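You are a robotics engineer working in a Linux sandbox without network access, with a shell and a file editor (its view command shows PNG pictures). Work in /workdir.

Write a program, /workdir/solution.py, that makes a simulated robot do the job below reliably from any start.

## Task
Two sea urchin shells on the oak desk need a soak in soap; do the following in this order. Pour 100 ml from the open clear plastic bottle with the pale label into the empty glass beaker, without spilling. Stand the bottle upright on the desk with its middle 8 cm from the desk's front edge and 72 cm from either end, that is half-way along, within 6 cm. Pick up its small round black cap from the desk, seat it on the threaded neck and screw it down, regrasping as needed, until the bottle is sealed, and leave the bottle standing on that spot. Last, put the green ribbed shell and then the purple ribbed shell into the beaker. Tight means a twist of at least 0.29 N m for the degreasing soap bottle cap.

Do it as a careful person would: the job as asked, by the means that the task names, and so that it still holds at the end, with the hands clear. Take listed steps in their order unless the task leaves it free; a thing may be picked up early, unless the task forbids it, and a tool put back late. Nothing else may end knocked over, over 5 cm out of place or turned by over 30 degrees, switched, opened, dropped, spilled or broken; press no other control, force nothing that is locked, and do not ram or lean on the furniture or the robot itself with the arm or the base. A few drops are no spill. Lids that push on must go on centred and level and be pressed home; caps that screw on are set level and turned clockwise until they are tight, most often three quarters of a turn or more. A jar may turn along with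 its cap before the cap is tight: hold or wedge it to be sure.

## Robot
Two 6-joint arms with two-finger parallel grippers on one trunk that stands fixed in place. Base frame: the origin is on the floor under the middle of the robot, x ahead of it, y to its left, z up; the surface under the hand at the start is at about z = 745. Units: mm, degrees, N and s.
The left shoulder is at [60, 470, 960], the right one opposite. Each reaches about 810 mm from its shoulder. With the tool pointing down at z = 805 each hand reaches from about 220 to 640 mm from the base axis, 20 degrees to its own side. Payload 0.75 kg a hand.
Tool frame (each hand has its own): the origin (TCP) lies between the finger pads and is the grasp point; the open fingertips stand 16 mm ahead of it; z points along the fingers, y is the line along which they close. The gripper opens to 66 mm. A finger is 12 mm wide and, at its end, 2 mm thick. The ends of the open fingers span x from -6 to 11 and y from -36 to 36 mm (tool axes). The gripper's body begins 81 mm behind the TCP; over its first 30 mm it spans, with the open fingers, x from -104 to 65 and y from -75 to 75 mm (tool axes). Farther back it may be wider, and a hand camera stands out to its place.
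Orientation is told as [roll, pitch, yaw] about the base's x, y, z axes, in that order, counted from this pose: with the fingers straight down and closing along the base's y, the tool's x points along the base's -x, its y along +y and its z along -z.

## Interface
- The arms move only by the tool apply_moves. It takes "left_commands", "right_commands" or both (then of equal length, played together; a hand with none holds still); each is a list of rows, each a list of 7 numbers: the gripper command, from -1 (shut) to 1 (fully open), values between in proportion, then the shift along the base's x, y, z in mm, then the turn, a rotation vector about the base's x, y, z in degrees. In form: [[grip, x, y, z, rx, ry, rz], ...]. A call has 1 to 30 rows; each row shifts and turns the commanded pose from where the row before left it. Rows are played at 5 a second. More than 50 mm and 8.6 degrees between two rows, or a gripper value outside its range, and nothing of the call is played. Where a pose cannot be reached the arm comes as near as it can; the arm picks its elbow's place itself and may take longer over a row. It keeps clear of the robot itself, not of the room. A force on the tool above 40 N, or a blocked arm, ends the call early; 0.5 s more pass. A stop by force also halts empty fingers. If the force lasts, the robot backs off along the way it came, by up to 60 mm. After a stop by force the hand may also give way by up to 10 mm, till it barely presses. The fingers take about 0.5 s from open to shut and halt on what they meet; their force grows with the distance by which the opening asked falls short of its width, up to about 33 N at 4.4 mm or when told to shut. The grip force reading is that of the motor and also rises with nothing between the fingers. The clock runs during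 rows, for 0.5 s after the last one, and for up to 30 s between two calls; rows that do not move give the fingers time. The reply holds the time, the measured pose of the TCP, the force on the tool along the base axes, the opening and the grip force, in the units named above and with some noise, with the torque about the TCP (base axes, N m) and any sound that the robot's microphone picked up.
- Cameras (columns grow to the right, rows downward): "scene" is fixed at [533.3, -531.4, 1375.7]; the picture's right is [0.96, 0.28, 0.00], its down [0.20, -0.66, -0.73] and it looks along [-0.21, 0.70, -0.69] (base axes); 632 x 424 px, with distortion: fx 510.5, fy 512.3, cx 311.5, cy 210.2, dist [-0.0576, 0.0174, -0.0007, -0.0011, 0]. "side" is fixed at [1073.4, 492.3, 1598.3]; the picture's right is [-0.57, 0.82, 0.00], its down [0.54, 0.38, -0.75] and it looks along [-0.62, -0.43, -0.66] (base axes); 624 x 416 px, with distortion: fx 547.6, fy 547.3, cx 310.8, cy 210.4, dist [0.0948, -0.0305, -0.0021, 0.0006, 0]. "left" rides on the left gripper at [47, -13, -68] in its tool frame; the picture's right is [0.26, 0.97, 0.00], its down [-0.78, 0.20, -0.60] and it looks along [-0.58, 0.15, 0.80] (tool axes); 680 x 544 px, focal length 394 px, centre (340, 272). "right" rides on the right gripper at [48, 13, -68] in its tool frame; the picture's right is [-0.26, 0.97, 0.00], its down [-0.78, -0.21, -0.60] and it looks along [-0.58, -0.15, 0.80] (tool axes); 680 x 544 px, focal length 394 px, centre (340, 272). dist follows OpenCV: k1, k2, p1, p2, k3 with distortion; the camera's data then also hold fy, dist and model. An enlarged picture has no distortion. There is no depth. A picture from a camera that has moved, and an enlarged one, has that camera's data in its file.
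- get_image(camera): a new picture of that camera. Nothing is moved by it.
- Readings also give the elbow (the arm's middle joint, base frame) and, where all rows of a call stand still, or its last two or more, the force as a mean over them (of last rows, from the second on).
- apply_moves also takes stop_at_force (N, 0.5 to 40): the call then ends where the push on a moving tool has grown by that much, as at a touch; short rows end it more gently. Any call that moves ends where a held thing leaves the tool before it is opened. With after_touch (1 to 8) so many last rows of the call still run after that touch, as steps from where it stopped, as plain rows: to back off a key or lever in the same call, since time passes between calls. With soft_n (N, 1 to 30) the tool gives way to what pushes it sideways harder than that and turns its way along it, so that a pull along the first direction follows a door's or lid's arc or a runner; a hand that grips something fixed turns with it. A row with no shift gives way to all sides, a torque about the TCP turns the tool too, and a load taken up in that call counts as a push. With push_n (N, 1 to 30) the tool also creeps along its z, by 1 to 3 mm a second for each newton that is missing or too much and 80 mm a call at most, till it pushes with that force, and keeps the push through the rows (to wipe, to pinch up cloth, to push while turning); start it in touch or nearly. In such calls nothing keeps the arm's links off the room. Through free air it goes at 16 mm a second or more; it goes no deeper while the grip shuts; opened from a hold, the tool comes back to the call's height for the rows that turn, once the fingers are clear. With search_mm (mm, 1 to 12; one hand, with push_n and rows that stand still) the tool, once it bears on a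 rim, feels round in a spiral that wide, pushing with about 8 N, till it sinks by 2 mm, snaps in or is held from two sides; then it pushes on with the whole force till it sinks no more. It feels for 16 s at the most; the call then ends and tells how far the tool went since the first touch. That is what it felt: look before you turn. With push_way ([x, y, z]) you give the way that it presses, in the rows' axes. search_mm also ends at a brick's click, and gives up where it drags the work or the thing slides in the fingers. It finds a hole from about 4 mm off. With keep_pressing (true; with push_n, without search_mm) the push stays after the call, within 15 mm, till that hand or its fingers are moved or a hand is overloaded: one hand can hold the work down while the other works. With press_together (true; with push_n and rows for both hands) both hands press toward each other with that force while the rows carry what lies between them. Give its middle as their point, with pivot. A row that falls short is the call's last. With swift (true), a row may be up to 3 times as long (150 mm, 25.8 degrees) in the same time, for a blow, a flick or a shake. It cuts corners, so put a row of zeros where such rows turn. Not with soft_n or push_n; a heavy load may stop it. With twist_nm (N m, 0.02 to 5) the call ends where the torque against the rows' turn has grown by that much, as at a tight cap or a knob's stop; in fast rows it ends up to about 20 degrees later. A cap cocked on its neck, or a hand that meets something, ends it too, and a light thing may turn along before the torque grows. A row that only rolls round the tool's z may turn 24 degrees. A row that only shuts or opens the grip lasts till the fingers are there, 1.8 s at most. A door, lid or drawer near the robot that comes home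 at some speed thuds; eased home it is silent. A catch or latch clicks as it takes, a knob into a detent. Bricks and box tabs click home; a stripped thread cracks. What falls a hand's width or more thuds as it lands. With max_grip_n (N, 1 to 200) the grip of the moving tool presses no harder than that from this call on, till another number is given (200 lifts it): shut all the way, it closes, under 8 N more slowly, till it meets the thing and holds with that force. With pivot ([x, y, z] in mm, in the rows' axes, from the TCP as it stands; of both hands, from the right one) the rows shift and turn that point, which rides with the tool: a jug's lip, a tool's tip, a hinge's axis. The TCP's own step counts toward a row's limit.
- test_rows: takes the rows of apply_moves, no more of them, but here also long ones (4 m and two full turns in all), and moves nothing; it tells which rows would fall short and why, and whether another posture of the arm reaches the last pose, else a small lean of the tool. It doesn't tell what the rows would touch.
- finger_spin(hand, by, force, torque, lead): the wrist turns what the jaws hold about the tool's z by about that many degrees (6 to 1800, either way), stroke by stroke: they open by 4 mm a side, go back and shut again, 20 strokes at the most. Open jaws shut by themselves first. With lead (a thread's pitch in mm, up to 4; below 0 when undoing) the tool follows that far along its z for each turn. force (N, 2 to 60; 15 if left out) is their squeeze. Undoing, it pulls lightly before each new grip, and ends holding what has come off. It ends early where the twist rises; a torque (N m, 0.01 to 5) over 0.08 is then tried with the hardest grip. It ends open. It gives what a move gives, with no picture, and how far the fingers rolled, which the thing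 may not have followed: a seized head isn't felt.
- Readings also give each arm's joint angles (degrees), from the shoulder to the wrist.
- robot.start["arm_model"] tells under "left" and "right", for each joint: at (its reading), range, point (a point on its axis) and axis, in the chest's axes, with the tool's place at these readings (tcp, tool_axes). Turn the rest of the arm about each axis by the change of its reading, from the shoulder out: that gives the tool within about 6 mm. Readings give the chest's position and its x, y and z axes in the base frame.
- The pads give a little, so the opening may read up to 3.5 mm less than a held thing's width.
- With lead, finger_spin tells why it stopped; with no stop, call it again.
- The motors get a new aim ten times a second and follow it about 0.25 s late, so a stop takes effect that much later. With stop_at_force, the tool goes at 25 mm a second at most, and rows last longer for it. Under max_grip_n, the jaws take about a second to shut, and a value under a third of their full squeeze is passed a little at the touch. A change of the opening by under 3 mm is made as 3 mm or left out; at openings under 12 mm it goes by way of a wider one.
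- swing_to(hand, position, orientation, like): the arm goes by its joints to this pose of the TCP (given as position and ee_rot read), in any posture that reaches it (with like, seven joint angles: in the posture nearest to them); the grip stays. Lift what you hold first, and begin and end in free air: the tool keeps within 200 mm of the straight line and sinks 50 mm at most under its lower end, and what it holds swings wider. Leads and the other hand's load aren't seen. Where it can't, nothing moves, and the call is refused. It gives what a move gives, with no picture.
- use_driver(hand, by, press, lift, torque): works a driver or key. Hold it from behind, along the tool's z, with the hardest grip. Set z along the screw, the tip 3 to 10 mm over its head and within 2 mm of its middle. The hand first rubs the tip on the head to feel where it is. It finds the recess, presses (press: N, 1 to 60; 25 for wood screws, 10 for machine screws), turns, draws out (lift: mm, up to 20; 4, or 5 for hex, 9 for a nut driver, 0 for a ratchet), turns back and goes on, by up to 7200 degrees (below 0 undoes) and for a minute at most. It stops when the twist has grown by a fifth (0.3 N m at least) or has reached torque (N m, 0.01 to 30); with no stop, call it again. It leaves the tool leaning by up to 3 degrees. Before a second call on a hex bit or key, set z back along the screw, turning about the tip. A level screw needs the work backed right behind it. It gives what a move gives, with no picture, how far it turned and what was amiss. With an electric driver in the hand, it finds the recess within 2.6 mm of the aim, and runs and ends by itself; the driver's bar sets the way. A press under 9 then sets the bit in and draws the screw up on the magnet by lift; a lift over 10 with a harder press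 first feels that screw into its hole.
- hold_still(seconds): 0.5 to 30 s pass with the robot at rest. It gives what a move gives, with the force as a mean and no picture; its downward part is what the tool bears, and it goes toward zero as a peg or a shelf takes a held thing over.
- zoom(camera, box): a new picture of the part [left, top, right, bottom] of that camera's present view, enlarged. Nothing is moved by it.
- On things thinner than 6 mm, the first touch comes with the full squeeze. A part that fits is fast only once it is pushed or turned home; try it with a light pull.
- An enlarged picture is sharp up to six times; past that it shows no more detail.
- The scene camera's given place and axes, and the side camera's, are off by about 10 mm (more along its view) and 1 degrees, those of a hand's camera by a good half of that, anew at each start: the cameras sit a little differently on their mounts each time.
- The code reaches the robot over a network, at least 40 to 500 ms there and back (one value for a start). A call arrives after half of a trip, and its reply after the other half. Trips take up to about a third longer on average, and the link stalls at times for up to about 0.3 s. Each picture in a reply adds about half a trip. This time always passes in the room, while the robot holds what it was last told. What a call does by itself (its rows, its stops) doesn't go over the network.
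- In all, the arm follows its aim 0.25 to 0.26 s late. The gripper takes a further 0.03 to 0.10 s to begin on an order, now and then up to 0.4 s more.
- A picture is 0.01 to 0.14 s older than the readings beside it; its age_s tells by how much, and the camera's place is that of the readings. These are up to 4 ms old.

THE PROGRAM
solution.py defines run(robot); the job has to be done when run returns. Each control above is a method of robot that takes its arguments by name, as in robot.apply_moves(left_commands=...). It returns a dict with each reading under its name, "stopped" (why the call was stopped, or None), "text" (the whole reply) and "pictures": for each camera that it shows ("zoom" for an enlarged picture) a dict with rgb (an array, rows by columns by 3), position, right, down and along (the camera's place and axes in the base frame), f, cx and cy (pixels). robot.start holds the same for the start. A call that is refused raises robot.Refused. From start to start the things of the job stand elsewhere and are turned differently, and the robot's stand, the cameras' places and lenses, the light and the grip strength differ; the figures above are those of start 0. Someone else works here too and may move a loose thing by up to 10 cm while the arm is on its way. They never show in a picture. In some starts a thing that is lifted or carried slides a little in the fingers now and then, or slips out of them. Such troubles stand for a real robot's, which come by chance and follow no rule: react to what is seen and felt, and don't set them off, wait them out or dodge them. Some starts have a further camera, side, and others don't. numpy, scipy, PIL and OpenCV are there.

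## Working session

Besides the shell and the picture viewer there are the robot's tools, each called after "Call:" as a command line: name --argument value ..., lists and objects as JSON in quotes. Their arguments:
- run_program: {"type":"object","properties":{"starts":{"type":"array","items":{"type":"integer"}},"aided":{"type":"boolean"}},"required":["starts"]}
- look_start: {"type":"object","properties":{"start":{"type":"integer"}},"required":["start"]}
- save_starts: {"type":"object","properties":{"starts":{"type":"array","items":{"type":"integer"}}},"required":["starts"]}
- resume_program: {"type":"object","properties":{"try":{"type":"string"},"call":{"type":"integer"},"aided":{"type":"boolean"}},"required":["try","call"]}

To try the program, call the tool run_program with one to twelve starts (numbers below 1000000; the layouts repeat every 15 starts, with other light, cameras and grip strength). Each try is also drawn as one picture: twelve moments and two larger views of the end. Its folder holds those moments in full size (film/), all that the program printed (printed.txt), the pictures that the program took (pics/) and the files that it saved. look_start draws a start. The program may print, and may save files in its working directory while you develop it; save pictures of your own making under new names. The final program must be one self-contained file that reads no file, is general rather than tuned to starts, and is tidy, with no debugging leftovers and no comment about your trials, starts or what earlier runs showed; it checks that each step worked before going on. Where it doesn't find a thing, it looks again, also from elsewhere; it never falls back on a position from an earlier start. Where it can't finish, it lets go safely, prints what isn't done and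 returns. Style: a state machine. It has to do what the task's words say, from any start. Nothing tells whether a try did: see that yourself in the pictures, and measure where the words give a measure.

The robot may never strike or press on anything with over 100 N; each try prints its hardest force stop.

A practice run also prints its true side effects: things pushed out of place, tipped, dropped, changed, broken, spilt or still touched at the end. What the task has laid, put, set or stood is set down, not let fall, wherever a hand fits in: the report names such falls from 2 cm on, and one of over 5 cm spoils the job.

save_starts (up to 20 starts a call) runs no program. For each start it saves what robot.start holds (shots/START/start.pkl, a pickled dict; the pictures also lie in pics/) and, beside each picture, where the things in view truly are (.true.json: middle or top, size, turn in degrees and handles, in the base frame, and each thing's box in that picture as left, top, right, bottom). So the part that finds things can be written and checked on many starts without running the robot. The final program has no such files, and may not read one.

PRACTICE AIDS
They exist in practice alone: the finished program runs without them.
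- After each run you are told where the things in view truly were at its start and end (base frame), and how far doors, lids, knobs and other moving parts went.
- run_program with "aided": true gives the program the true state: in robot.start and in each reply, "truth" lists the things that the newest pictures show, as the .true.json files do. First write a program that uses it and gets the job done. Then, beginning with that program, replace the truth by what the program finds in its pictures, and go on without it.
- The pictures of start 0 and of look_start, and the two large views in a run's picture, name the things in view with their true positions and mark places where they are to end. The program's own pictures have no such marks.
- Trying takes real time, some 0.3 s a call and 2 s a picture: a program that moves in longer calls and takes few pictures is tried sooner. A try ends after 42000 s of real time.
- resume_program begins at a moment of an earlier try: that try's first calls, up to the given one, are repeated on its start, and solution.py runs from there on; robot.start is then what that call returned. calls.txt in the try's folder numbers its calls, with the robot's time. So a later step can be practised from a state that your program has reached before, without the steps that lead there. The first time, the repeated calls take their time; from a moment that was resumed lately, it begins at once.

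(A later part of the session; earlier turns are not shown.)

Call:
run_program --starts '[20,21,22,23,24,25,26,27,28,29,30,32]' --aided true

```text
start 20: the program ran to its end; ended at 631 s after 362 calls; force stops 0; side effects: none; picture: runs/019_start20/film.png
truly, at the start (base frame, mm): degreasing soap bottle middle [373.0, 69.0, 824.0], turned 59.0 degrees; lab beaker middle [525.0, 296.0, 792.0], turned -101.0 degrees; desk top top [640.0, 160.0, 745.0], turned -90.0 degrees; sea urchin shell middle [463.0, 88.0, 757.0], turned 167.0 degrees; sea urchin shell middle [518.0, 150.0, 757.0], turned 98.0 degrees; degreasing soap bottle cap middle [380.0, 270.0, 753.0], turned -90.0 degrees; folded invoice middle [435.0, 455.0, 745.0], its own corners [[321.0, 484.0, 745.0], [491.0, 351.0, 745.0], [549.0, 426.0, 745.0], [380.0, 559.0, 745.0]], 100% lying open
truly, at the end (base frame, mm): degreasing soap bottle middle [381.0, 164.0, 824.0], turned 54.0 degrees; lab beaker middle [525.0, 296.0, 792.0], turned -101.0 degrees; desk top top [640.0, 160.0, 745.0], turned -90.0 degrees; sea urchin shell middle [529.0, 284.0, 782.0], turned -134.0 degrees; sea urchin shell middle [518.0, 307.0, 789.0], turned 121.0 degrees; wide monitor middle [889.0, 70.0, 981.0], turned -90.0 degrees; keyboard middle [675.0, 105.0, 753.0], turned -89.0 degrees; china chick middle [830.0, 95.0, 766.0], turned -90.0 degrees; folded invoice middle [435.0, 455.0, 745.0], its own corners [[321.0, 484.0, 745.0], [491.0, 351.0, 745.0], [549.0, 426.0, 745.0], [380.0, 559.0, 745.0]], 100% lying open; computer mouse middle [680.0, -280.0, 767.0], turned -20.0 degrees; degreasing soap bottle cap middle [381.0, 164.0, 899.0], turned -9.0 degrees; earbud case lid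 middle [389.0, 650.0, 765.0], turned to -0.0 degrees (shut 0.0, open 110.0); model van middle [955.0, -185.0, 788.0], turned -98.0 degrees; earbud case middle [390.0, 650.0, 753.0], turned -78.0 degrees; leaflet middle [510.0, 535.0, 745.0], its own corners [[406.0, 567.0, 745.0], [559.0, 438.0, 745.0], [614.0, 503.0, 745.0], [461.0, 632.0, 745.0]], 100% lying open; mouse mat middle [630.0, -300.0, 746.0], turned -94.0 degrees
truly, parts that move: earbud case lid turns from 0 (shut) to 110 (open) degrees: -0 at the start, -0 to -0 on the way, -0 at the end; laptop lid turns from 0 (shut) to 125 (open) degrees: 97 at the start, 97 to 97 on the way, 97 at the end; laptop power button slides from 0 (shut) to 3 (open) mm: -0 at the start, -0 to -0 on the way, -0 at the end
Poured 100 ml.
Setback in clear_hands: apply_moves was refused: row 1 steps farther than a row can; nothing moved
Setback in clear_hands: apply_moves was refused: row 1 steps farther than a row can; nothing moved
Setback in clear_hands: apply_moves was refused: row 1 steps farther than a row can; nothing moved
Setback in clear_hands: apply_moves was refused: row 1 steps farther than a row can; nothing moved
Setback in clear_hands: apply_moves was refused: row 1 steps farther than a row can; nothing moved
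Not done:

start 21: the program ran to its end; ended at 655 s after 378 calls; force stops 0; side effects: none; picture: runs/019_start21/film.png
truly, at the start (base frame, mm): degreasing soap bottle middle [439.0, -120.0, 824.0], turned 2.0 degrees; lab beaker middle [601.0, -107.0, 792.0], turned 41.0 degrees; desk top top [672.0, -163.0, 745.0], turned -135.0 degrees; sea urchin shell middle [438.0, -282.0, 757.0], turned 111.0 degrees; sea urchin shell middle [522.0, -185.0, 757.0], turned -111.0 degrees; mouse mat middle [339.0, -481.0, 746.0], turned -139.0 degrees; degreasing soap bottle cap middle [566.0, 99.0, 753.0], turned -135.0 degrees; computer mouse middle [389.0, -502.0, 767.0], turned -65.0 degrees; keyboard middle [658.0, -226.0, 753.0], turned -134.0 degrees
truly, at the end (base frame, mm): degreasing soap bottle middle [482.0, 15.0, 824.0], turned -10.0 degrees; lab beaker middle [601.0, -107.0, 792.0], turned 41.0 degrees; desk top top [672.0, -163.0, 745.0], turned -135.0 degrees; sea urchin shell middle [610.0, -99.0, 783.0], turned 114.0 degrees; sea urchin shell middle [592.0, -118.0, 789.0], turned -133.0 degrees; desk lamp shade middle [439.0, -749.0, 1059.0], turned to -0.0 degrees (shut -10.0, open 45.0); computer mouse middle [389.0, -502.0, 767.0], turned -65.0 degrees; mouse mat middle [339.0, -481.0, 746.0], turned -139.0 degrees; wide monitor power button middle [508.0, -650.0, 861.0], slid to -0.0 (shut 0.0, open 3.0); desk lamp upper arm middle [384.0, -833.0, 1115.0], turned to -0.0 degrees (shut -30.0, open 40.0); desk lamp lower arm middle [385.0, -831.0, 930.0], turned to -0.0 degrees (shut -30.0, open 20.0); desk lamp switch middle [367.0, -770.0, 783.0], turned to -0.0 degrees (shut 0.0, open 50.0)
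truly, parts that move: desk lamp shade turns from -10 (shut) to 45 (open) degrees: -0 at the start, -0 to -0 on the way, -0 at the end; wide monitor power button slides from 0 (shut) to 3 (open) mm: -0 at the start, -0 to -0 on the way, -0 at the end; desk lamp lower arm turns from -30 (shut) to 20 (open) degrees: -0 at the start, -0 to -0 on the way, -0 at the end; desk lamp switch turns from 0 (shut) to 50 (open) degrees: -0 at the start, -0 to -0 on the way, -0 at the end; desk lamp upper arm turns from -30 (shut) to 40 (open) degrees: -0 at the start, -0 to -0 on the way, -0 at the end; earbud case lid turns from 0 (shut) to 110 (open) degrees: -0 at the start, -0 to -0 on the way, -0 at the end; right desk pedestal second drawer slides from 0 (shut) to 459 (open) mm: 0 at the start, 0 to 0 on the way, 0 at the end
Poured 103 ml.
Setback in take_shell: the purple shell is no longer where it was
The job is done.

start 22: the program ran to its end; ended at 600 s after 337 calls; force stops 0; side effects: none; picture: runs/019_start22/film.png
truly, at the start (base frame, mm): degreasing soap bottle middle [393.0, 246.0, 824.0], turned 46.0 degrees; lab beaker middle [525.0, 279.0, 792.0], turned -102.0 degrees; desk top top [640.0, 210.0, 745.0], turned -90.0 degrees; sea urchin shell middle [475.0, 21.0, 757.0], turned 90.0 degrees; sea urchin shell middle [554.0, 42.0, 757.0], turned -134.0 degrees; degreasing soap bottle cap middle [380.0, 320.0, 753.0], turned -90.0 degrees; folded invoice middle [435.0, 505.0, 745.0], its own corners [[321.0, 534.0, 745.0], [490.0, 401.0, 745.0], [549.0, 476.0, 745.0], [380.0, 609.0, 745.0]], 100% lying open; mouse mat middle [630.0, -250.0, 746.0], turned -94.0 degrees
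truly, at the end (base frame, mm): degreasing soap bottle middle [375.0, 188.0, 824.0], turned 38.0 degrees; lab beaker middle [525.0, 279.0, 792.0], turned -102.0 degrees; desk top top [640.0, 210.0, 745.0], turned -90.0 degrees; sea urchin shell middle [515.0, 279.0, 783.0], turned 99.0 degrees; sea urchin shell middle [541.0, 274.0, 786.0], turned -94.0 degrees; degreasing soap bottle cap middle [375.0, 188.0, 899.0], turned -18.0 degrees; folded invoice middle [435.0, 505.0, 745.0], its own corners [[321.0, 534.0, 745.0], [490.0, 401.0, 745.0], [549.0, 476.0, 745.0], [380.0, 609.0, 745.0]], 100% lying open; earbud case lid middle [389.0, 700.0, 765.0], turned to -0.0 degrees (shut 0.0, open 110.0); earbud case middle [390.0, 700.0, 753.0], turned -78.0 degrees; leaflet middle [510.0, 585.0, 745.0], its own corners [[406.0, 617.0, 745.0], [559.0, 488.0, 745.0], [614.0, 553.0, 745.0], [461.0, 682.0, 745.0]], 100% lying open
truly, parts that move: earbud case lid turns from 0 (shut) to 110 (open) degrees: -0 at the start, -0 to -0 on the way, -0 at the end; laptop power button slides from 0 (shut) to 3 (open) mm: -0 at the start, -0 to -0 on the way, -0 at the end; laptop lid turns from 0 (shut) to 125 (open) degrees: 97 at the start, 97 to 97 on the way, 97 at the end; right desk pedestal first drawer slides from 0 (shut) to 459 (open) mm: 0 at the start, 0 to 0 on the way, 0 at the end; wide monitor power button slides from 0 (shut) to 3 (open) mm: -0 at the start, -0 to -0 on the way, -0 at the end
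Poured 96 ml.
The job is done.

start 23: the program ran to its end; ended at 620 s after 365 calls; force stops 0; side effects: none; picture: runs/019_start23/film.png
truly, at the start (base frame, mm): degreasing soap bottle middle [431.0, 148.0, 824.0], turned -82.0 degrees; lab beaker middle [541.0, 299.0, 792.0], turned 5.0 degrees; desk top top [640.0, 160.0, 745.0], turned -90.0 degrees; sea urchin shell middle [528.0, -48.0, 757.0], turned 167.0 degrees; sea urchin shell middle [463.0, 44.0, 757.0], turned 149.0 degrees; degreasing soap bottle cap middle [380.0, 270.0, 753.0], turned -90.0 degrees; folded invoice middle [435.0, 455.0, 745.0], its own corners [[321.0, 484.0, 745.0], [490.0, 351.0, 745.0], [549.0, 426.0, 745.0], [380.0, 559.0, 745.0]], 100% lying open; leaflet middle [510.0, 535.0, 745.0], its own corners [[406.0, 567.0, 745.0], [559.0, 438.0, 745.0], [614.0, 503.0, 745.0], [461.0, 632.0, 745.0]], 100% lying open; earbud case lid middle [389.0, 650.0, 765.0], turned to -0.0 degrees (shut 0.0, open 110.0)
truly, at the end (base frame, mm): degreasing soap bottle middle [380.0, 147.0, 824.0], turned -81.0 degrees; lab beaker middle [541.0, 299.0, 792.0], turned 5.0 degrees; desk top top [640.0, 160.0, 745.0], turned -90.0 degrees; sea urchin shell middle [544.0, 299.0, 782.0], turned -177.0 degrees; sea urchin shell middle [463.0, 44.0, 757.0], turned 149.0 degrees; wide monitor middle [889.0, 70.0, 981.0], turned -90.0 degrees; keyboard middle [675.0, 105.0, 753.0], turned -89.0 degrees; china chick middle [830.0, 95.0, 766.0], turned -90.0 degrees; computer mouse middle [680.0, -280.0, 767.0], turned -20.0 degrees; model van middle [955.0, -185.0, 788.0], turned -98.0 degrees; folded invoice middle [435.0, 455.0, 745.0], its own corners [[321.0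, 484.0, 745.0], [490.0, 351.0, 745.0], [549.0, 426.0, 745.0], [380.0, 559.0, 745.0]], 100% lying open; mouse mat middle [630.0, -300.0, 746.0], turned -94.0 degrees; earbud case lid middle [389.0, 650.0, 765.0], turned to -0.0 degrees (shut 0.0, open 110.0); degreasing soap bottle cap middle [380.0, 147.0, 899.0], turned -19.0 degrees; earbud case middle [390.0, 650.0, 753.0], turned -78.0 degrees; leaflet middle [510.0, 535.0, 745.0], its own corners [[406.0, 567.0, 745.0], [559.0, 438.0, 745.0], [614.0, 503.0, 745.0], [461.0, 632.0, 745.0]], 100% lying open
truly, parts that move: earbud case lid turns from 0 (shut) to 110 (open) degrees: -0 at the start, -0 to -0 on the way, -0 at the end; laptop lid turns from 0 (shut) to 125 (open) degrees: 97 at the start, 97 to 97 on the way, 97 at the end; laptop power button slides from 0 (shut) to 3 (open) mm: -0 at the start, -0 to -0 on the way, -0 at the end; desk lamp shade turns from -10 (shut) to 45 (open) degrees: -0 at the start, -0 to -0 on the way, -0 at the end; right desk pedestal first drawer slides from 0 (shut) to 459 (open) mm: 0 at the start, 0 to 0 on the way, 0 at the end; wide monitor power button slides from 0 (shut) to 3 (open) mm: -0 at the start, -0 to -0 on the way, -0 at the end
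Poured 103 ml.
Setback in take_shell: apply_moves was refused: row 1 steps farther than a row can; nothing moved
Setback in take_shell: apply_moves was refused: row 1 steps farther than a row can; nothing moved
Setback in take_shell: apply_moves was refused: row 1 steps farther than a row can; nothing moved
Setback in take_shell: apply_moves was refused: row 1 steps farther than a row can; nothing moved
Setback in take_shell: apply_moves was refused: row 1 steps farther than a row can; nothing moved
Not done: put the purple shell into the beaker

start 24: the program ran to its end; ended at 657 s after 394 calls; force stops 0; side effects: none; picture: runs/019_start24/film.png
truly, at the start (base frame, mm): degreasing soap bottle middle [496.0, 107.0, 824.0], turned -128.0 degrees; lab beaker middle [587.0, 247.0, 792.0], turned -141.0 degrees; desk top top [690.0, 160.0, 745.0], turned -90.0 degrees; sea urchin shell middle [471.0, 0.0, 757.0], turned -169.0 degrees; sea urchin shell middle [546.0, -20.0, 757.0], turned -138.0 degrees; degreasing soap bottle cap middle [430.0, 270.0, 753.0], turned -90.0 degrees; folded invoice middle [485.0, 455.0, 745.0], its own corners [[371.0, 484.0, 745.0], [540.0, 351.0, 745.0], [599.0, 426.0, 745.0], [430.0, 559.0, 745.0]], 100% lying open; leaflet middle [560.0, 535.0, 745.0], its own corners [[456.0, 567.0, 745.0], [609.0, 438.0, 745.0], [664.0, 503.0, 745.0], [511.0, 632.0, 745.0]], 100% lying open
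truly, at the end (base frame, mm): degreasing soap bottle middle [429.0, 164.0, 824.0], turned -137.0 degrees; lab beaker middle [587.0, 247.0, 792.0], turned -141.0 degrees; desk top top [690.0, 160.0, 745.0], turned -90.0 degrees; sea urchin shell middle [471.0, 0.0, 757.0], turned -169.0 degrees; sea urchin shell middle [546.0, -20.0, 757.0], turned -138.0 degrees; degreasing soap bottle cap middle [430.0, 270.0, 753.0], turned -90.0 degrees; folded invoice middle [485.0, 455.0, 745.0], its own corners [[371.0, 484.0, 745.0], [540.0, 351.0, 745.0], [599.0, 426.0, 745.0], [430.0, 559.0, 745.0]], 100% lying open; leaflet middle [560.0, 535.0, 745.0], its own corners [[456.0, 567.0, 745.0], [609.0, 438.0, 745.0], [664.0, 503.0, 745.0], [511.0, 632.0, 745.0]], 100% lying open; earbud case lid middle [439.0, 650.0, 765.0], turned to -0.0 degrees (shut 0.0, open 110.0); earbud case middle [440.0, 650.0, 753.0], turned -78.0 degrees
truly, parts that move: earbud case lid turns from 0 (shut) to 110 (open) degrees: -0 at the start, -0 to -0 on the way, -0 at the end; laptop lid turns from 0 (shut) to 125 (open) degrees: 97 at the start, 97 to 97 on the way, 97 at the end
Poured 96 ml.
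Setback in take_bottle: apply_moves was refused: row 1 steps farther than a row can; nothing moved
Setback in take_bottle: apply_moves was refused: row 1 steps farther than a row can; nothing moved
Setback in take_bottle: apply_moves was refused: row 1 steps farther than a row can; nothing moved
Setback in take_bottle: apply_moves was refused: row 1 steps farther than a row can; nothing moved
Setback in take_bottle: apply_moves was refused: row 1 steps farther than a row can; nothing moved
Not done: stand the bottle on its spot; screw the cap down; put the green shell into the beaker; put the purple shell into the beaker

start 25: the program ran to its end; ended at 651 s after 355 calls; force stops 3, the hardest at 51 N; side effects: none; picture: runs/019_start25/film.png
truly, at the start (base frame, mm): degreasing soap bottle middle [390.0, 48.0, 824.0], turned 37.0 degrees; lab beaker middle [433.0, 253.0, 792.0], turned -115.0 degrees; desk top top [590.0, 210.0, 745.0], turned -90.0 degrees; sea urchin shell middle [487.0, 0.0, 757.0], turned -124.0 degrees; sea urchin shell middle [428.0, 143.0, 757.0], turned 105.0 degrees; degreasing soap bottle cap middle [330.0, 320.0, 753.0], turned -90.0 degrees; folded invoice middle [385.0, 505.0, 745.0], its own corners [[271.0, 534.0, 745.0], [441.0, 401.0, 745.0], [499.0, 476.0, 745.0], [330.0, 609.0, 745.0]], 100% lying open; leaflet middle [460.0, 585.0, 745.0], its own corners [[356.0, 617.0, 745.0], [509.0, 488.0, 745.0], [564.0, 553.0, 745.0], [411.0, 682.0, 745.0]], 100% lying open
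truly, at the end (base frame, mm): degreasing soap bottle middle [330.0, 199.0, 824.0], turned 33.0 degrees; lab beaker middle [433.0, 253.0, 792.0], turned -115.0 degrees; desk top top [590.0, 210.0, 745.0], turned -90.0 degrees; sea urchin shell middle [487.0, 0.0, 757.0], turned -124.0 degrees; wide monitor middle [839.0, 120.0, 981.0], turned -90.0 degrees; keyboard middle [625.0, 155.0, 753.0], turned -89.0 degrees; china chick middle [780.0, 145.0, 766.0], turned -90.0 degrees; degreasing soap bottle cap middle [330.0, 199.0, 899.0], turned 22.0 degrees; computer mouse middle [630.0, -230.0, 767.0], turned -20.0 degrees; wide monitor power button middle [819.0, -250.0, 861.0], slid to -0.0 (shut 0.0, open 3.0); model van middle [905.0, -135.0, 788.0], turned -98.0 degrees; folded invoice middle [385.0, 505.0, 745.0], its own corners [[271.0, 534.0, 745.0], [441.0, 401.0, 745.0], [499.0, 476.0, 745.0], [330.0, 609.0, 745.0]], 100% lying open; mouse mat middle [580.0, -250.0, 746.0], turned -94.0 degrees; earbud case lid middle [339.0, 700.0, 765.0], turned to -0.0 degrees (shut 0.0, open 110.0); leaflet middle [460.0, 585.0, 745.0], its own corners [[356.0, 617.0, 745.0], [509.0, 488.0, 745.0], [564.0, 553.0, 745.0], [411.0, 682.0, 745.0]], 100% lying open; earbud case middle [340.0, 700.0, 753.0], turned -78.0 degrees
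truly, parts that move: earbud case lid turns from 0 (shut) to 110 (open) degrees: -0 at the start, -0 to -0 on the way, -0 at the end; wide monitor power button slides from 0 (shut) to 3 (open) mm: -0 at the start, -0 to -0 on the way, -0 at the end; desk lamp shade turns from -10 (shut) to 45 (open) degrees: -0 at the start, -0 to -0 on the way, -0 at the end; laptop lid turns from 0 (shut) to 125 (open) degrees: 97 at the start, 97 to 97 on the way, 97 at the end
Poured 97 ml.
Setback in take_cap: the cap is not between the fingers
Setback in take_cap: the cap is not between the fingers
Setback in take_shell: the left arm has no free way
Setback in take_shell: apply_moves was refused: row 1 steps farther than a row can; nothing moved
Setback in take_shell: apply_moves was refused: row 1 steps farther than a row can; nothing moved
Setback in take_shell: apply_moves was refused: row 1 steps farther than a row can; nothing moved
Setback in take_shell: apply_moves was refused: row 1 steps farther than a row can; nothing moved
Not done: put the green shell into the beaker; put the purple shell into the beaker

start 26: the program ran to its end; ended at 326 s after 206 calls; force stops 0; side effects: none; picture: runs/019_start26/film.png
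truly, at the start (base frame, mm): degreasing soap bottle middle [427.0, -188.0, 824.0], turned -167.0 degrees; lab beaker middle [521.0, -63.0, 792.0], turned 96.0 degrees; desk top top [566.0, -269.0, 745.0], turned -135.0 degrees; sea urchin shell middle [337.0, -248.0, 757.0], turned -33.0 degrees; sea urchin shell middle [418.0, -291.0, 757.0], turned -135.0 degrees; degreasing soap bottle cap middle [460.0, -7.0, 753.0], turned -135.0 degrees; wide monitor middle [678.0, -508.0, 981.0], turned -135.0 degrees; keyboard middle [552.0, -332.0, 753.0], turned -134.0 degrees; computer mouse middle [283.0, -608.0, 767.0], turned -65.0 degrees; mouse mat middle [233.0, -587.0, 746.0], turned -139.0 degrees
truly, at the end (base frame, mm): degreasing soap bottle middle [357.0, -93.0, 824.0], turned -131.0 degrees; lab beaker middle [521.0, -63.0, 792.0], turned 96.0 degrees; desk top top [566.0, -269.0, 745.0], turned -135.0 degrees; sea urchin shell middle [337.0, -248.0, 757.0], turned -33.0 degrees; sea urchin shell middle [418.0, -291.0, 757.0], turned -135.0 degrees; folded invoice middle [629.0, 85.0, 745.0], its own corners [[569.0, 186.0, 745.0], [595.0, -28.0, 745.0], [690.0, -16.0, 745.0], [663.0, 197.0, 745.0]], 100% lying open; earbud case lid middle [735.0, 255.0, 765.0], turned to -0.0 degrees (shut 0.0, open 110.0); earbud case middle [735.0, 255.0, 753.0], turned -123.0 degrees; degreasing soap bottle cap middle [460.0, -7.0, 753.0], turned -135.0 degrees; leaflet middle [739.0, 88.0, 745.0], its own corners [[688.0, 184.0, 745.0], [705.0, -15.0, 745.0], [790.0, -8.0, 745.0], [773.0, 192.0, 745.0]], 100% lying open; computer mouse middle [283.0, -608.0, 767.0], turned -65.0 degrees; mouse mat middle [233.0, -587.0, 746.0], turned -139.0 degrees; desk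 lamp shade middle [333.0, -855.0, 1059.0], turned to -0.0 degrees (shut -10.0, open 45.0); wide monitor power button middle [402.0, -756.0, 861.0], slid to -0.0 (shut 0.0, open 3.0); wide monitor middle [678.0, -508.0, 981.0], turned -135.0 degrees; laptop middle [909.0, -4.0, 830.0], turned -85.0 degrees
truly, parts that move: earbud case lid turns from 0 (shut) to 110 (open) degrees: -0 at the start, -0 to -0 on the way, -0 at the end; desk lamp shade turns from -10 (shut) to 45 (open) degrees: -0 at the start, -0 to -0 on the way, -0 at the end; wide monitor power button slides from 0 (shut) to 3 (open) mm: -0 at the start, -0 to -0 on the way, -0 at the end
Poured 104 ml.
Setback in take_cap: there is no way to take the cap
Setback in take_cap: there is no way to take the cap
Setback in take_cap: there is no way to take the cap
Setback in take_cap: there is no way to take the cap
Setback in take_cap: there is no way to take the cap
Not done: screw the cap down; put the green shell into the beaker; put the purple shell into the beaker

start 27: the program ran to its end; ended at 337 s after 208 calls; force stops 0; side effects: none; picture: runs/019_start27/film.png
truly, at the start (base frame, mm): degreasing soap bottle middle [392.0, -66.0, 824.0], turned -62.0 degrees; lab beaker middle [606.0, -68.0, 792.0], turned 69.0 degrees; desk top top [672.0, -163.0, 745.0], turned -135.0 degrees; sea urchin shell middle [405.0, -285.0, 757.0], turned -108.0 degrees; sea urchin shell middle [535.0, -176.0, 757.0], turned 130.0 degrees; degreasing soap bottle cap middle [566.0, 99.0, 753.0], turned -135.0 degrees
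truly, at the end (base frame, mm): degreasing soap bottle middle [478.0, 23.0, 824.0], turned -61.0 degrees; lab beaker middle [606.0, -68.0, 792.0], turned 69.0 degrees; desk top top [672.0, -163.0, 745.0], turned -135.0 degrees; sea urchin shell middle [405.0, -285.0, 757.0], turned -108.0 degrees; sea urchin shell middle [535.0, -176.0, 757.0], turned 130.0 degrees; degreasing soap bottle cap middle [566.0, 99.0, 753.0], turned -135.0 degrees; folded invoice middle [735.0, 191.0, 745.0], its own corners [[675.0, 292.0, 745.0], [701.0, 78.0, 745.0], [796.0, 90.0, 745.0], [769.0, 303.0, 745.0]], 100% lying open; keyboard middle [658.0, -226.0, 753.0], turned -134.0 degrees; leaflet middle [845.0, 194.0, 745.0], its own corners [[794.0, 290.0, 745.0], [811.0, 91.0, 745.0], [896.0, 99.0, 745.0], [879.0, 298.0, 745.0]], 100% lying open; laptop middle [1015.0, 102.0, 830.0], turned -85.0 degrees; laptop stand middle [1014.0, 102.0, 798.0], turned -85.0 degrees; china chick middle [760.0, -343.0, 766.0], turned -135.0 degrees; postcard middle [976.0, -219.0, 745.0], turned -120.0 degrees; earbud case lid middle [841.0, 361.0, 765.0], turned to -0.0 degrees (shut 0.0, open 110.0); earbud case middle [841.0, 361.0, 753.0], turned -123.0 degrees; wide monitor middle [784.0, -402.0, 981.0], turned -135.0 degrees
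truly, parts that move: desk lamp shade turns from -10 (shut) to 45 (open) degrees: -0 at the start, -0 to -0 on the way, -0 at the end; desk lamp upper arm turns from -30 (shut) to 40 (open) degrees: -0 at the start, -0 to -0 on the way, -0 at the end; desk lamp lower arm turns from -30 (shut) to 20 (open) degrees: -0 at the start, -0 to -0 on the way, -0 at the end; desk lamp switch turns from 0 (shut) to 50 (open) degrees: -0 at the start, -0 to -0 on the way, -0 at the end; wide monitor power button slides from 0 (shut) to 3 (open) mm: -0 at the start, -0 to -0 on the way, -0 at the end; earbud case lid turns from 0 (shut) to 110 (open) degrees: -0 at the start, -0 to -0 on the way, -0 at the end
Poured 97 ml.
Setback in steady_bottle: apply_moves was refused: row 1 steps farther than a row can; nothing moved
Setback in steady_bottle: apply_moves was refused: row 1 steps farther than a row can; nothing moved
Setback in steady_bottle: apply_moves was refused: row 1 steps farther than a row can; nothing moved
Setback in steady_bottle: apply_moves was refused: row 1 steps farther than a row can; nothing moved
Setback in steady_bottle: apply_moves was refused: row 1 steps farther than a row can; nothing moved
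Not done: stand the bottle on its spot; screw the cap down; put the green shell into the beaker; put the purple shell into the beaker

start 28: the program did not end by itself; ended at 162 s after 75 calls; force stops 0; side effects: soap bottle is still touched; picture: runs/019_start28/film.png
truly, at the start (base frame, mm): degreasing soap bottle middle [384.0, 169.0, 824.0], turned -142.0 degrees; lab beaker middle [501.0, 187.0, 792.0], turned -95.0 degrees; desk top top [590.0, 160.0, 745.0], turned -90.0 degrees; sea urchin shell middle [433.0, -16.0, 757.0], turned -133.0 degrees; sea urchin shell middle [511.0, 99.0, 757.0], turned 83.0 degrees; degreasing soap bottle cap middle [330.0, 270.0, 753.0], turned -90.0 degrees
truly, at the end (base frame, mm): degreasing soap bottle middle [383.0, 170.0, 853.0], turned -142.0 degrees; lab beaker middle [501.0, 187.0, 792.0], turned -95.0 degrees; desk top top [590.0, 160.0, 745.0], turned -90.0 degrees; sea urchin shell middle [433.0, -16.0, 757.0], turned -133.0 degrees; sea urchin shell middle [511.0, 99.0, 757.0], turned 83.0 degrees; degreasing soap bottle cap middle [330.0, 270.0, 753.0], turned -90.0 degrees; keyboard middle [625.0, 105.0, 753.0], turned -89.0 degrees; folded invoice middle [385.0, 455.0, 745.0], its own corners [[271.0, 484.0, 745.0], [440.0, 351.0, 745.0], [499.0, 426.0, 745.0], [330.0, 559.0, 745.0]], 100% lying open; leaflet middle [460.0, 535.0, 745.0], its own corners [[356.0, 567.0, 745.0], [509.0, 438.0, 745.0], [564.0, 503.0, 745.0], [411.0, 632.0, 745.0]], 100% lying open; china chick middle [780.0, 95.0, 766.0], turned -90.0 degrees
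truly, parts that move: earbud case lid turns from 0 (shut) to 110 (open) degrees: -0 at the start, -0 to -0 on the way, -0 at the end; laptop lid turns from 0 (shut) to 125 (open) degrees: 97 at the start, 97 to 97 on the way, 97 at the end
Setback in take_bottle: the left arm has no free way

start 29: the program ran to its end; ended at 697 s after 418 calls; force stops 2, the hardest at 40 N; side effects: none; picture: runs/019_start29/film.png
truly, at the start (base frame, mm): degreasing soap bottle middle [323.0, 75.0, 824.0], turned 89.0 degrees; lab beaker middle [462.0, 258.0, 792.0], turned 29.0 degrees; desk top top [590.0, 210.0, 745.0], turned -90.0 degrees; sea urchin shell middle [420.0, 58.0, 757.0], turned 84.0 degrees; sea urchin shell middle [497.0, 110.0, 757.0], turned -126.0 degrees; degreasing soap bottle cap middle [330.0, 320.0, 753.0], turned -90.0 degrees; folded invoice middle [385.0, 505.0, 745.0], its own corners [[271.0, 534.0, 745.0], [441.0, 401.0, 745.0], [499.0, 476.0, 745.0], [330.0, 609.0, 745.0]], 100% lying open; leaflet middle [460.0, 585.0, 745.0], its own corners [[356.0, 617.0, 745.0], [509.0, 488.0, 745.0], [564.0, 553.0, 745.0], [411.0, 682.0, 745.0]], 100% lying open; laptop middle [646.0, 640.0, 830.0], turned -40.0 degrees; earbud case lid middle [339.0, 700.0, 765.0], turned to -0.0 degrees (shut 0.0, open 110.0); earbud case middle [340.0, 700.0, 753.0], turned -78.0 degrees; laptop lid middle [712.0, 718.0, 988.0], turned to 97.0 degrees (shut 0.0, open 125.0); laptop stand middle [645.0, 639.0, 798.0], turned -40.0 degrees
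truly, at the end (base frame, mm): degreasing soap bottle middle [329.0, 219.0, 824.0], turned 109.0 degrees; lab beaker middle [462.0, 258.0, 792.0], turned 29.0 degrees; desk top top [590.0, 210.0, 745.0], turned -90.0 degrees; sea urchin shell middle [420.0, 58.0, 757.0], turned 84.0 degrees; sea urchin shell middle [497.0, 110.0, 757.0], turned -126.0 degrees; folded invoice middle [385.0, 505.0, 745.0], its own corners [[271.0, 534.0, 745.0], [441.0, 401.0, 745.0], [499.0, 476.0, 745.0], [330.0, 609.0, 745.0]], 100% lying open; degreasing soap bottle cap middle [330.0, 320.0, 753.0], turned -90.0 degrees; earbud case lid middle [339.0, 700.0, 765.0], turned to -0.0 degrees (shut 0.0, open 110.0); leaflet middle [460.0, 585.0, 745.0], its own corners [[356.0, 617.0, 745.0], [509.0, 488.0, 745.0], [564.0, 553.0, 745.0], [411.0, 682.0, 745.0]], 100% lying open; earbud case middle [340.0, 700.0, 753.0], turned -78.0 degrees
truly, parts that move: earbud case lid turns from 0 (shut) to 110 (open) degrees: -0 at the start, -0 to -0 on the way, -0 at the end; laptop lid turns from 0 (shut) to 125 (open) degrees: 97 at the start, 97 to 97 on the way, 97 at the end; wide monitor power button slides from 0 (shut) to 3 (open) mm: -0 at the start, -0 to -0 on the way, -0 at the end; desk lamp shade turns from -10 (shut) to 45 (open) degrees: -0 at the start, -0 to -0 on the way, -0 at the end; laptop power button slides from 0 (shut) to 3 (open) mm: -0 at the start, -0 to -0 on the way, -0 at the end
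Poured 20 ml.
Setback in take_bottle: the left arm has no free way
Setback in stand_bottle: the left arm was stopped: stopped in row 7 (left hand): the force on the tool passed its limit at 40 N (the readings are from after the stop); the commanded pose is now the measured one
Setback in stand_bottle: the left arm was stopped: stopped in row 7 (left hand): the force on the tool passed its limit at 40 N (the readings are from after the stop); the commanded pose is now the measured one
Setback in take_bottle: the left arm has no free way
Setback in take_bottle: the left arm has no free way
Setback in take_bottle: the left arm has no free way
Setback in take_bottle: the left arm has no free way
Not done: stand the bottle on its spot; screw the cap down; put the green shell into the beaker; put the purple shell into the beaker

start 30: the program ran to its end; ended at 390 s after 212 calls; force stops 1, the hardest at 119 N; side effects: none; picture: runs/019_start30/film.png
truly, at the start (base frame, mm): degreasing soap bottle middle [459.0, -39.0, 824.0], turned 43.0 degrees; lab beaker middle [625.0, 99.0, 792.0], turned -152.0 degrees; desk top top [672.0, -92.0, 745.0], turned -135.0 degrees; sea urchin shell middle [450.0, -164.0, 757.0], turned 66.0 degrees; sea urchin shell middle [523.0, -81.0, 757.0], turned 39.0 degrees; mouse mat middle [339.0, -410.0, 746.0], turned -139.0 degrees; computer mouse middle [389.0, -431.0, 767.0], turned -65.0 degrees; keyboard middle [658.0, -155.0, 753.0], turned -134.0 degrees
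truly, at the end (base frame, mm): degreasing soap bottle middle [482.0, 87.0, 824.0], turned 54.0 degrees; lab beaker middle [625.0, 99.0, 792.0], turned -152.0 degrees; desk top top [672.0, -92.0, 745.0], turned -135.0 degrees; sea urchin shell middle [450.0, -164.0, 757.0], turned 66.0 degrees; sea urchin shell middle [523.0, -81.0, 757.0], turned 39.0 degrees; keyboard middle [658.0, -155.0, 753.0], turned -134.0 degrees; china chick middle [760.0, -272.0, 766.0], turned -135.0 degrees; degreasing soap bottle cap middle [566.0, 170.0, 753.0], turned -135.0 degrees; computer mouse middle [389.0, -431.0, 767.0], turned -65.0 degrees; wide monitor middle [784.0, -331.0, 981.0], turned -135.0 degrees; mouse mat middle [339.0, -410.0, 746.0], turned -139.0 degrees; model van middle [651.0, -558.0, 788.0], turned -143.0 degrees
truly, parts that move: desk lamp shade turns from -10 (shut) to 45 (open) degrees: -0 at the start, -0 to -0 on the way, -0 at the end; desk lamp lower arm turns from -30 (shut) to 20 (open) degrees: -0 at the start, -0 to -0 on the way, -0 at the end; desk lamp switch turns from 0 (shut) to 50 (open) degrees: -0 at the start, -0 to -0 on the way, -0 at the end; desk lamp upper arm turns from -30 (shut) to 40 (open) degrees: -0 at the start, -0 to -0 on the way, -0 at the end; wide monitor power button slides from 0 (shut) to 3 (open) mm: -0 at the start, -0 to -0 on the way, -0 at the end; earbud case lid turns from 0 (shut) to 110 (open) degrees: -0 at the start, -0 to -0 on the way, -0 at the end; laptop lid turns from 0 (shut) to 125 (open) degrees: 97 at the start, 97 to 97 on the way, 97 at the end
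Poured 103 ml.
Setback in steady_bottle: the left arm was stopped: stopped in row 6 (left hand): the force on the tool passed its limit at 119 N (the readings are from after the stop); the commanded pose is now the measured one
Setback in steady_bottle: apply_moves was refused: row 1 steps farther than a row can; nothing moved
Setback in steady_bottle: apply_moves was refused: row 1 steps farther than a row can; nothing moved
Setback in steady_bottle: apply_moves was refused: row 1 steps farther than a row can; nothing moved
Setback in steady_bottle: apply_moves was refused: row 1 steps farther than a row can; nothing moved
Not done: stand the bottle on its spot; screw the cap down; put the green shell into the beaker; put the purple shell into the beaker

start 32: the program ran to its end; ended at 327 s after 231 calls; force stops 0; side effects: none; picture: runs/019_start32/film.png
truly, at the start (base frame, mm): degreasing soap bottle middle [430.0, -4.0, 824.0], turned -11.0 degrees; lab beaker middle [547.0, 20.0, 792.0], turned 39.0 degrees; desk top top [672.0, -92.0, 745.0], turned -135.0 degrees; sea urchin shell middle [349.0, -168.0, 757.0], turned -42.0 degrees; sea urchin shell middle [503.0, -81.0, 757.0], turned 104.0 degrees; degreasing soap bottle cap middle [566.0, 170.0, 753.0], turned -135.0 degrees; mouse mat middle [339.0, -410.0, 746.0], turned -139.0 degrees; computer mouse middle [389.0, -431.0, 767.0], turned -65.0 degrees
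truly, at the end (base frame, mm): degreasing soap bottle middle [457.0, 100.0, 824.0], turned -18.0 degrees; lab beaker middle [547.0, 20.0, 792.0], turned 39.0 degrees; desk top top [672.0, -92.0, 745.0], turned -135.0 degrees; sea urchin shell middle [349.0, -168.0, 757.0], turned -42.0 degrees; sea urchin shell middle [503.0, -81.0, 757.0], turned 104.0 degrees; degreasing soap bottle cap middle [566.0, 170.0, 753.0], turned -135.0 degrees; keyboard middle [658.0, -155.0, 753.0], turned -134.0 degrees; mouse mat middle [339.0, -410.0, 746.0], turned -139.0 degrees; computer mouse middle [389.0, -431.0, 767.0], turned -65.0 degrees; folded invoice middle [735.0, 262.0, 745.0], its own corners [[675.0, 363.0, 745.0], [701.0, 149.0, 745.0], [796.0, 161.0, 745.0], [769.0, 374.0, 745.0]], 100% lying open; china chick middle [760.0, -272.0, 766.0], turned -135.0 degrees
truly, parts that move: desk lamp shade turns from -10 (shut) to 45 (open) degrees: -0 at the start, -0 to -0 on the way, -0 at the end; desk lamp lower arm turns from -30 (shut) to 20 (open) degrees: -0 at the start, -0 to -0 on the way, -0 at the end; desk lamp switch turns from 0 (shut) to 50 (open) degrees: -0 at the start, -0 to -0 on the way, -0 at the end; desk lamp upper arm turns from -30 (shut) to 40 (open) degrees: -0 at the start, -0 to -0 on the way, -0 at the end; wide monitor power button slides from 0 (shut) to 3 (open) mm: -0 at the start, -0 to -0 on the way, -0 at the end; earbud case lid turns from 0 (shut) to 110 (open) degrees: -0 at the start, -0 to -0 on the way, -0 at the end
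Poured 103 ml.
Setback in steady_bottle: apply_moves was refused: row 1 steps farther than a row can; nothing moved
Setback in steady_bottle: apply_moves was refused: row 1 steps farther than a row can; nothing moved
Setback in steady_bottle: apply_moves was refused: row 1 steps farther than a row can; nothing moved
Setback in steady_bottle: apply_moves was refused: row 1 steps farther than a row can; nothing moved
Setback in steady_bottle: apply_moves was refused: row 1 steps farther than a row can; nothing moved
Not done: stand the bottle on its spot; screw the cap down; put the green shell into the beaker; put the purple shell into the beaker
```

```bash
cd /workdir; for s in 20 21 22 23 24 25 26 27 29 30 32; do echo "== $s"; grep -E "^(first gush|tip|end read|backdrop|truth|watcher|desk)" runs/019_start$s/out.txt | sed -e 's/first gush/FG/' | cut -c1-100 | awk '{printf "%s | ", $0} END {print ""}' | tr -s ' '; done
```

```text
== 20
desk 750.0 [366.8 164.32 743.36] True | truth lifted [11.17 -0.79 2.23] tilt 1 vs 0 w 54.1 | truth carried [11.23 -0.41 0.8 ] tilt 1 vs 0 w 53.7 | watcher sees [2.25 5.7 0. ] | truth tilted [11.12 -1.31 -0.33] tilt 71 vs 70 w 53.7 | backdrop 120.21965 | FG 87.0 [19, 20, 20, 8, 31, 31] | tip 87.0 7.5 92.4 3 [65, 84, 80, 79] | tip 91.5 6.8 89.5 1 [78] | tip 91.4 7.5 89.4 1 [81, 80] | tip 91.6 8.2 89.6 1 [81] | tip 91.8 8.9 89.8 1 [93, 88, 89] | tip 92.5 8.9 90.5 1 [102, 98, 100] | end read 98.31 | truth poured [10.61 -0.82 1.18] tilt 1 vs 0 w 53.4 | 
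== 21
desk 750.0 [476.98 21.78 743.64] True | truth lifted [3.82 1.79 0.56] tilt 1 vs 1 w 52.7 | truth carried [2.51 1.35 0.49] tilt 0 vs 0 w 52.4 | watcher sees [-3. 3.1 0. ] | truth tilted [2.53 1.99 0.33] tilt 70 vs 70 w 52.4 | backdrop 81.85354 | FG 90.0 [11, 20, 20, 20, 20, 20, 20, 20, 6, 47, 56, 57] | tip 90.0 7.5 93.0 3 [88, 99, 86, 86] | tip 92.8 6.8 90.8 1 [87] | tip 92.9 7.5 90.9 1 [86] | tip 92.7 8.2 90.7 1 [100, 93, 94] | tip 93.6 8.2 91.6 1 [114, 103, 103] | end read 100.00500000000001 | truth poured [2.88 1.39 0.69] tilt 0 vs 0 w 52.4 | 
== 22
desk 750.0 [377.75 212.15 746.21] True | truth lifted [ 1.22 -0.56 -1.9 ] tilt 0 vs 1 w 53.8 | truth carried [ 0.83 -0.24 -1.94] tilt 0 vs 0 w 53.8 | watcher sees [-4.65 -2.5 0. ] | truth tilted [ 1.5 -0.02 -1.29] tilt 70 vs 70 w 53.8 | backdrop 96.217316 | FG 90.0 [9, 16, 16, 16, 15, 16, 16, 15, 5, 47, 55, 54] | tip 90.0 7.5 93.2 3 [82, 92, 87, 88] | tip 93.2 6.8 91.2 1 [88] | tip 93.2 7.5 91.2 1 [88] | tip 93.2 8.2 91.2 1 [99, 96, 96] | end read 111.02250000000001 | truth poured [ 1.16 -0.33 -1.6 ] tilt 0 vs 0 w 53.5 | 
== 23
desk 750.0 [381.47 153.97 746.98] True | truth lifted [-0.92 -2.6 -1.43] tilt 1 vs 1 w 54.1 | truth carried [-0.02 -1.56 -2.03] tilt 0 vs 0 w 54.1 | watcher sees [-0.35 0.4 0. ] | truth tilted [-1.02 -3.52 -3.36] tilt 70 vs 70 w 54.1 | backdrop 127.71005 | FG 92.0 [15, 20, 19, 20, 20, 20, 20, 20, 20, 52, 66, 70, 71] | tip 92.0 6.8 90.0 1 [70] | tip 91.9 7.5 89.9 1 [70] | tip 91.9 8.2 89.9 1 [71] | tip 92.0 8.9 90.0 1 [85, 80, 80] | tip 92.8 8.9 90.8 1 [97, 92, 92] | tip 93.9 8.9 91.9 1 [105, 103, 103] | end read 100.00500000000001 | truth poured [-0.58 -1.6 -1.72] tilt 0 vs 1 w 53.8 | 
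== 24
desk 750.0 [431.27 160.36 744.7 ] True | truth lifted [-1.21 6.16 3.97] tilt 0 vs 0 w 54.7 | truth carried [-3.69 8.64 2.28] tilt 0 vs 0 w 54.7 | watcher sees [-0.1 5. 0. ] | truth tilted [-4.49 5.54 0.23] tilt 70 vs 70 w 54.7 | backdrop 121.612686 | FG 92.0 [18, 20, 20, 20, 20, 20, 20, 20, 20, 22, 58, 67, 67] | tip 92.0 6.8 90.0 1 [67] | tip 92.0 7.5 90.0 1 [81, 82] | tip 93.5 7.5 91.5 1 [96, 96] | end read 88.14 | truth poured [-3.02 8.61 2.06] tilt 0 vs 0 w 54.5 | truth lifted [-1.87 5.92 1.39] tilt 0 vs 0 w 54.3 | truth lifted [-2.37 5.32 2.36] tilt 1 vs 1 w 54.3 | truth lifted [-2.46 5.76 3. ] tilt 0 vs 1 w 54.3 | truth lifted [-2.61 5.19 2.98] tilt 0 vs 0 w 54.2 | truth lifted [-2.97 5.87 2.56] tilt 0 vs 0 w 54.2 | truth lifted [-2.71 6.09 2.16] tilt 0 vs 1 w 54.2 | truth lifted [-3.07 5.85 3.1 ] tilt 0 vs 0 w 54.0 | truth lifted [-2.61 5.3 2.06] tilt 0 vs 0 w 54.2 | 
== 25
desk 750.0 [331.05 202.03 745.35] True | truth lifted [-1.65 1.97 -0.63] tilt 1 vs 1 w 54.3 | truth carried [-3.83 2.83 -0.68] tilt 0 vs 0 w 54.3 | watcher sees [-2.5 1.85 0. ] | truth tilted [-3.81 1.25 -0.77] tilt 70 vs 70 w 54.3 | backdrop 133.22092 | FG 89.0 [15, 33, 36, 36] | tip 89.0 7.5 93.9 3 [75, 91, 89] | tip 94.0 6.8 92.0 1 [89] | tip 94.0 7.5 92.0 1 [101, 97, 97] | end read 95.7675 | truth poured [-3.14 2.68 -0.18] tilt 1 vs 1 w 54.2 | 
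== 26
desk 750.0 [376.76 -85.33 742.9 ] True | truth lifted [1.45 1.51 2.61] tilt 1 vs 1 w 53.7 | truth carried [0.72 4.53 3.39] tilt 0 vs 0 w 53.7 | watcher sees [ 1.65 -1.45 0. ] | truth tilted [0.42 5.28 3.06] tilt 70 vs 70 w 53.7 | backdrop 196.21277 | FG 92.0 [11, 5, 22, 22, 22, 19, 22, 22, 22, 22, 22, 22, 25, 64, 78, 71, 70] | tip 92.0 6.8 90.0 1 [70] | tip 92.0 7.5 90.0 1 [70] | tip 92.0 8.2 90.0 1 [89, 90] | tip 93.9 8.2 91.9 1 [103, 104] | end read 97.4625 | truth poured [0.47 3.79 3.38] tilt 0 vs 0 w 53.4 | 
== 27
desk 750.0 [480.68 29.34 743.63] True | truth lifted [-1.21 -5.15 -0.37] tilt 0 vs 0 w 53.5 | truth carried [-2.57 -9.16 -1.04] tilt 0 vs 0 w 53.5 | watcher sees [ 6.15 -3.35 0. ] | truth tilted [-2.53 -9.75 -0.16] tilt 70 vs 70 w 53.5 | backdrop 81.14239 | FG 89.0 [15, 35, 44, 43] | tip 89.0 7.5 93.3 3 [69, 75, 74] | tip 91.9 6.8 89.9 1 [73] | tip 91.8 7.5 89.8 1 [72] | tip 91.7 8.2 89.7 1 [81, 79, 79] | tip 92.4 8.2 90.4 1 [98, 90, 90] | tip 93.4 8.2 91.4 1 [106, 97, 97] | end read 98.31 | truth poured [-5.5 -9.79 -2.26] tilt 1 vs 1 w 52.5 | 
== 29
desk 750.0 [321.71 215.5 742.65] True | truth lifted [8.22 4.08 1.83] tilt 1 vs 1 w 54.7 | truth carried [4.72 5.88 3.52] tilt 1 vs 0 w 54.7 | watcher sees [-2.95 2.1 0. ] | truth tilted [2.54 5.46 2.19] tilt 69 vs 70 w 54.0 | backdrop 119.530464 | FG 104.0 [15, 20, 20, 20, 20, 20, 20, 20, 20, 20, 7, 20, 20, 20, 20, 20, 20, 20, 20, 20, 20, 7, 8, 7 | tip 104.0 7.7 111.7 3 [20, 20] | end read 20.0 | truth poured [3.34 6.63 3.41] tilt 1 vs 0 w 53.6 | truth lifted [5.48 3.71 2.48] tilt 0 vs 0 w 54.3 | truth lifted [5.76 3.46 1.85] tilt 0 vs 0 w 54.2 | truth lifted [5.92 4.15 2. ] tilt 0 vs 0 w 54.0 | truth lifted [ 2.58 10.16 -14.13] tilt 16 vs 0 w 51.9 | truth lifted [ 2.91 8.61 -14.34] tilt 15 vs 0 w 52.1 |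 truth lifted [5.45 3.72 1.93] tilt 1 vs 1 w 53.8 | truth lifted [5.46 3.04 2.39] tilt 0 vs 0 w 53.8 | 
== 30
desk 750.0 [484.17 88.36 744.3 ] True | truth lifted [-2.08 -0.17 1.49] tilt 1 vs 0 w 53.6 | truth carried [-2.08 -0.56 1.98] tilt 0 vs 0 w 53.6 | watcher sees [-1.45 -1.25 0. ] | truth tilted [-2.12 -0.04 2.27] tilt 69 vs 70 w 53.6 | backdrop 114.603134 | FG 91.0 [25, 50, 57, 57] | tip 91.0 7.5 94.0 3 [86, 98, 94, 94] | tip 94.6 6.8 92.6 1 [95] | tip 94.6 7.5 92.6 1 [100, 103, 103] | end read 100.8525 | truth poured [-1.91 -0.45 1.53] tilt 0 vs 1 w 53.6 | 
== 32
desk 750.0 [473.43 87.81 739.83] True | truth lifted [7.39 3.95 1.4 ] tilt 1 vs 1 w 53.0 | truth carried [8.12 4.55 2.98] tilt 0 vs 0 w 53.0 | watcher sees [ 0.85 -1.7 0. ] | truth tilted [8.36 6.29 2.66] tilt 70 vs 70 w 53.2 | backdrop 87.88846 | FG 90.0 [3, 6, 2, 5, 9, 7, 8, 7, 9, 9, 9, 8, 16, 36, 47, 50, 49] | tip 90.0 7.5 93.7 3 [81, 91, 85, 86] | tip 93.5 6.8 91.5 1 [85] | tip 93.4 7.5 91.4 1 [85] | tip 93.4 8.2 91.4 1 [85] | tip 93.4 8.9 91.4 1 [94, 102, 92, 92] | tip 94.1 8.9 92.1 1 [117, 102, 103] | end read 100.8525 | truth poured [8.23 4.61 3.09] tilt 1 vs 1 w 53.0 | 
```

```bash
cd /workdir && for s in 28 30; do echo "== $s"; grep -v -E "^(first gush|tip|end read|backdrop|truth|watcher|desk|edge)" runs/019_start$s/out.txt | tail -n +8 | cut -c1-150 | tail -22; tail -3 runs/019_start$s/calls.txt; done; ls -l --time-style=full-iso runs/019_start28 | cut -c40-
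```

```text
== 28
spot beaker 1 [508.85 180.3  837.8 ] 0.13 0.33 1.0
spot beaker 1 [549.9 102.9 837.8] 0.12 0.25 0.9
spot beaker 1 [549.4  245.75 837.8 ] 0.12 0.31 0.6
spot bottle 1 [390.5  165.95 885.85] 0.20 0.41 1.0
SETBACK in take_bottle: the left arm has no free way
## take_bottle call 57 t 132
spot beaker 1 [509.15 180.1  837.8 ] 0.19 0.43 1.0
spot beaker 1 [554.65 228.3  837.8 ] 0.13 0.30 0.8
spot beaker 1 [554.9  116.45 837.8 ] 0.13 0.21 1.0
spot bottle 1 [391.2  166.7  885.85] 0.35 0.64 1.0
confirm bottle 1 [-1.04 -0.78  0.61] 0.59 1.0
confirm bottle 2 [-0.6 -0.3  0.3] 0.62 2.0
confirm bottle 1 [-0.6  -0.39  0.47] 0.74 1.0
squeeze bottle 53.8 29.0
## aim_bottle call 75 t 162
73 160.4 s get_image
74 160.5 s get_image
75 161.6 s hold_still
== 30
confirm bottle 1 [-0.69 -0.69  0.24] 0.52 1.0
squeeze bottle 53.6 31.4
## aim_bottle call 66 t 166
spot beaker 1 [624.1   99.15 838.7 ] 0.26 0.57 1.0
confirm beaker 1 [-0.2 -0.2  0. ] 0.77 1.0
## pour call 96 t 222
## stand_bottle call 168 t 303
## steady_bottle call 175 t 322
cap way 24.147855653785584 right 72.71360830873408 [-0.53  0.   -0.85] 1.0 [ -21.99 -111.99]
SETBACK in steady_bottle: the left arm was stopped: stopped in row 6 (left hand): the force on the tool passed its limit at 119 N (the readings are fr
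## steady_bottle call 182 t 339
cap way 24.147855653785584 right 72.71360830873408 [-0.53  0.   -0.85] 1.0 [ -21.99 -111.99]
spot bottle 1 [485.1   88.72 886.3 ] 0.42 0.71 1.0
spot bottle 1 [483.45  86.52 886.3 ] 0.34 0.67 1.0
SETBACK in steady_bottle: apply_moves was refused: row 1 steps farther than a row can; nothing moved
## steady_bottle call 195 t 366
cap way 23.998195591007814 right 72.75601109782572 [-0.53  0.   -0.85] 1.0 [ -22.16 -112.16]
spot bottle 1 [484.9   88.27 886.3 ] 0.34 0.72 1.0
SETBACK in steady_bottle: apply_moves was refused: row 1 steps farther than a row can; nothing moved
SETBACK in steady_bottle: apply_moves was refused: row 1 steps farther than a row can; nothing moved
SETBACK in steady_bottle: apply_moves was refused: row 1 steps farther than a row can; nothing moved
END
201 385.4 s apply_moves
202 387.4 s apply_moves
203 389.2 s apply_moves

1-01 00:00:00.000000000 +0000 calls.txt
1-03 00:11:24.721904043 +0000 cp_1.10.pkl
1-03 00:15:25.785717345 +0000 cp_116.70.pkl
1-03 00:15:54.539386381 +0000 cp_132.20.pkl
1-03 00:16:56.083003583 +0000 cp_161.60.pkl
1-03 00:17:40.557244906 +0000 film
1-01 00:00:00.000000000 +0000 film.png
1-03 00:16:56.075345643 +0000 out.txt
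1-03 00:16:53.043188284 +0000 pics
1-03 00:15:42.949240608 +0000 printed.txt
1-03 00:11:21.293517898 +0000 solution.py
```

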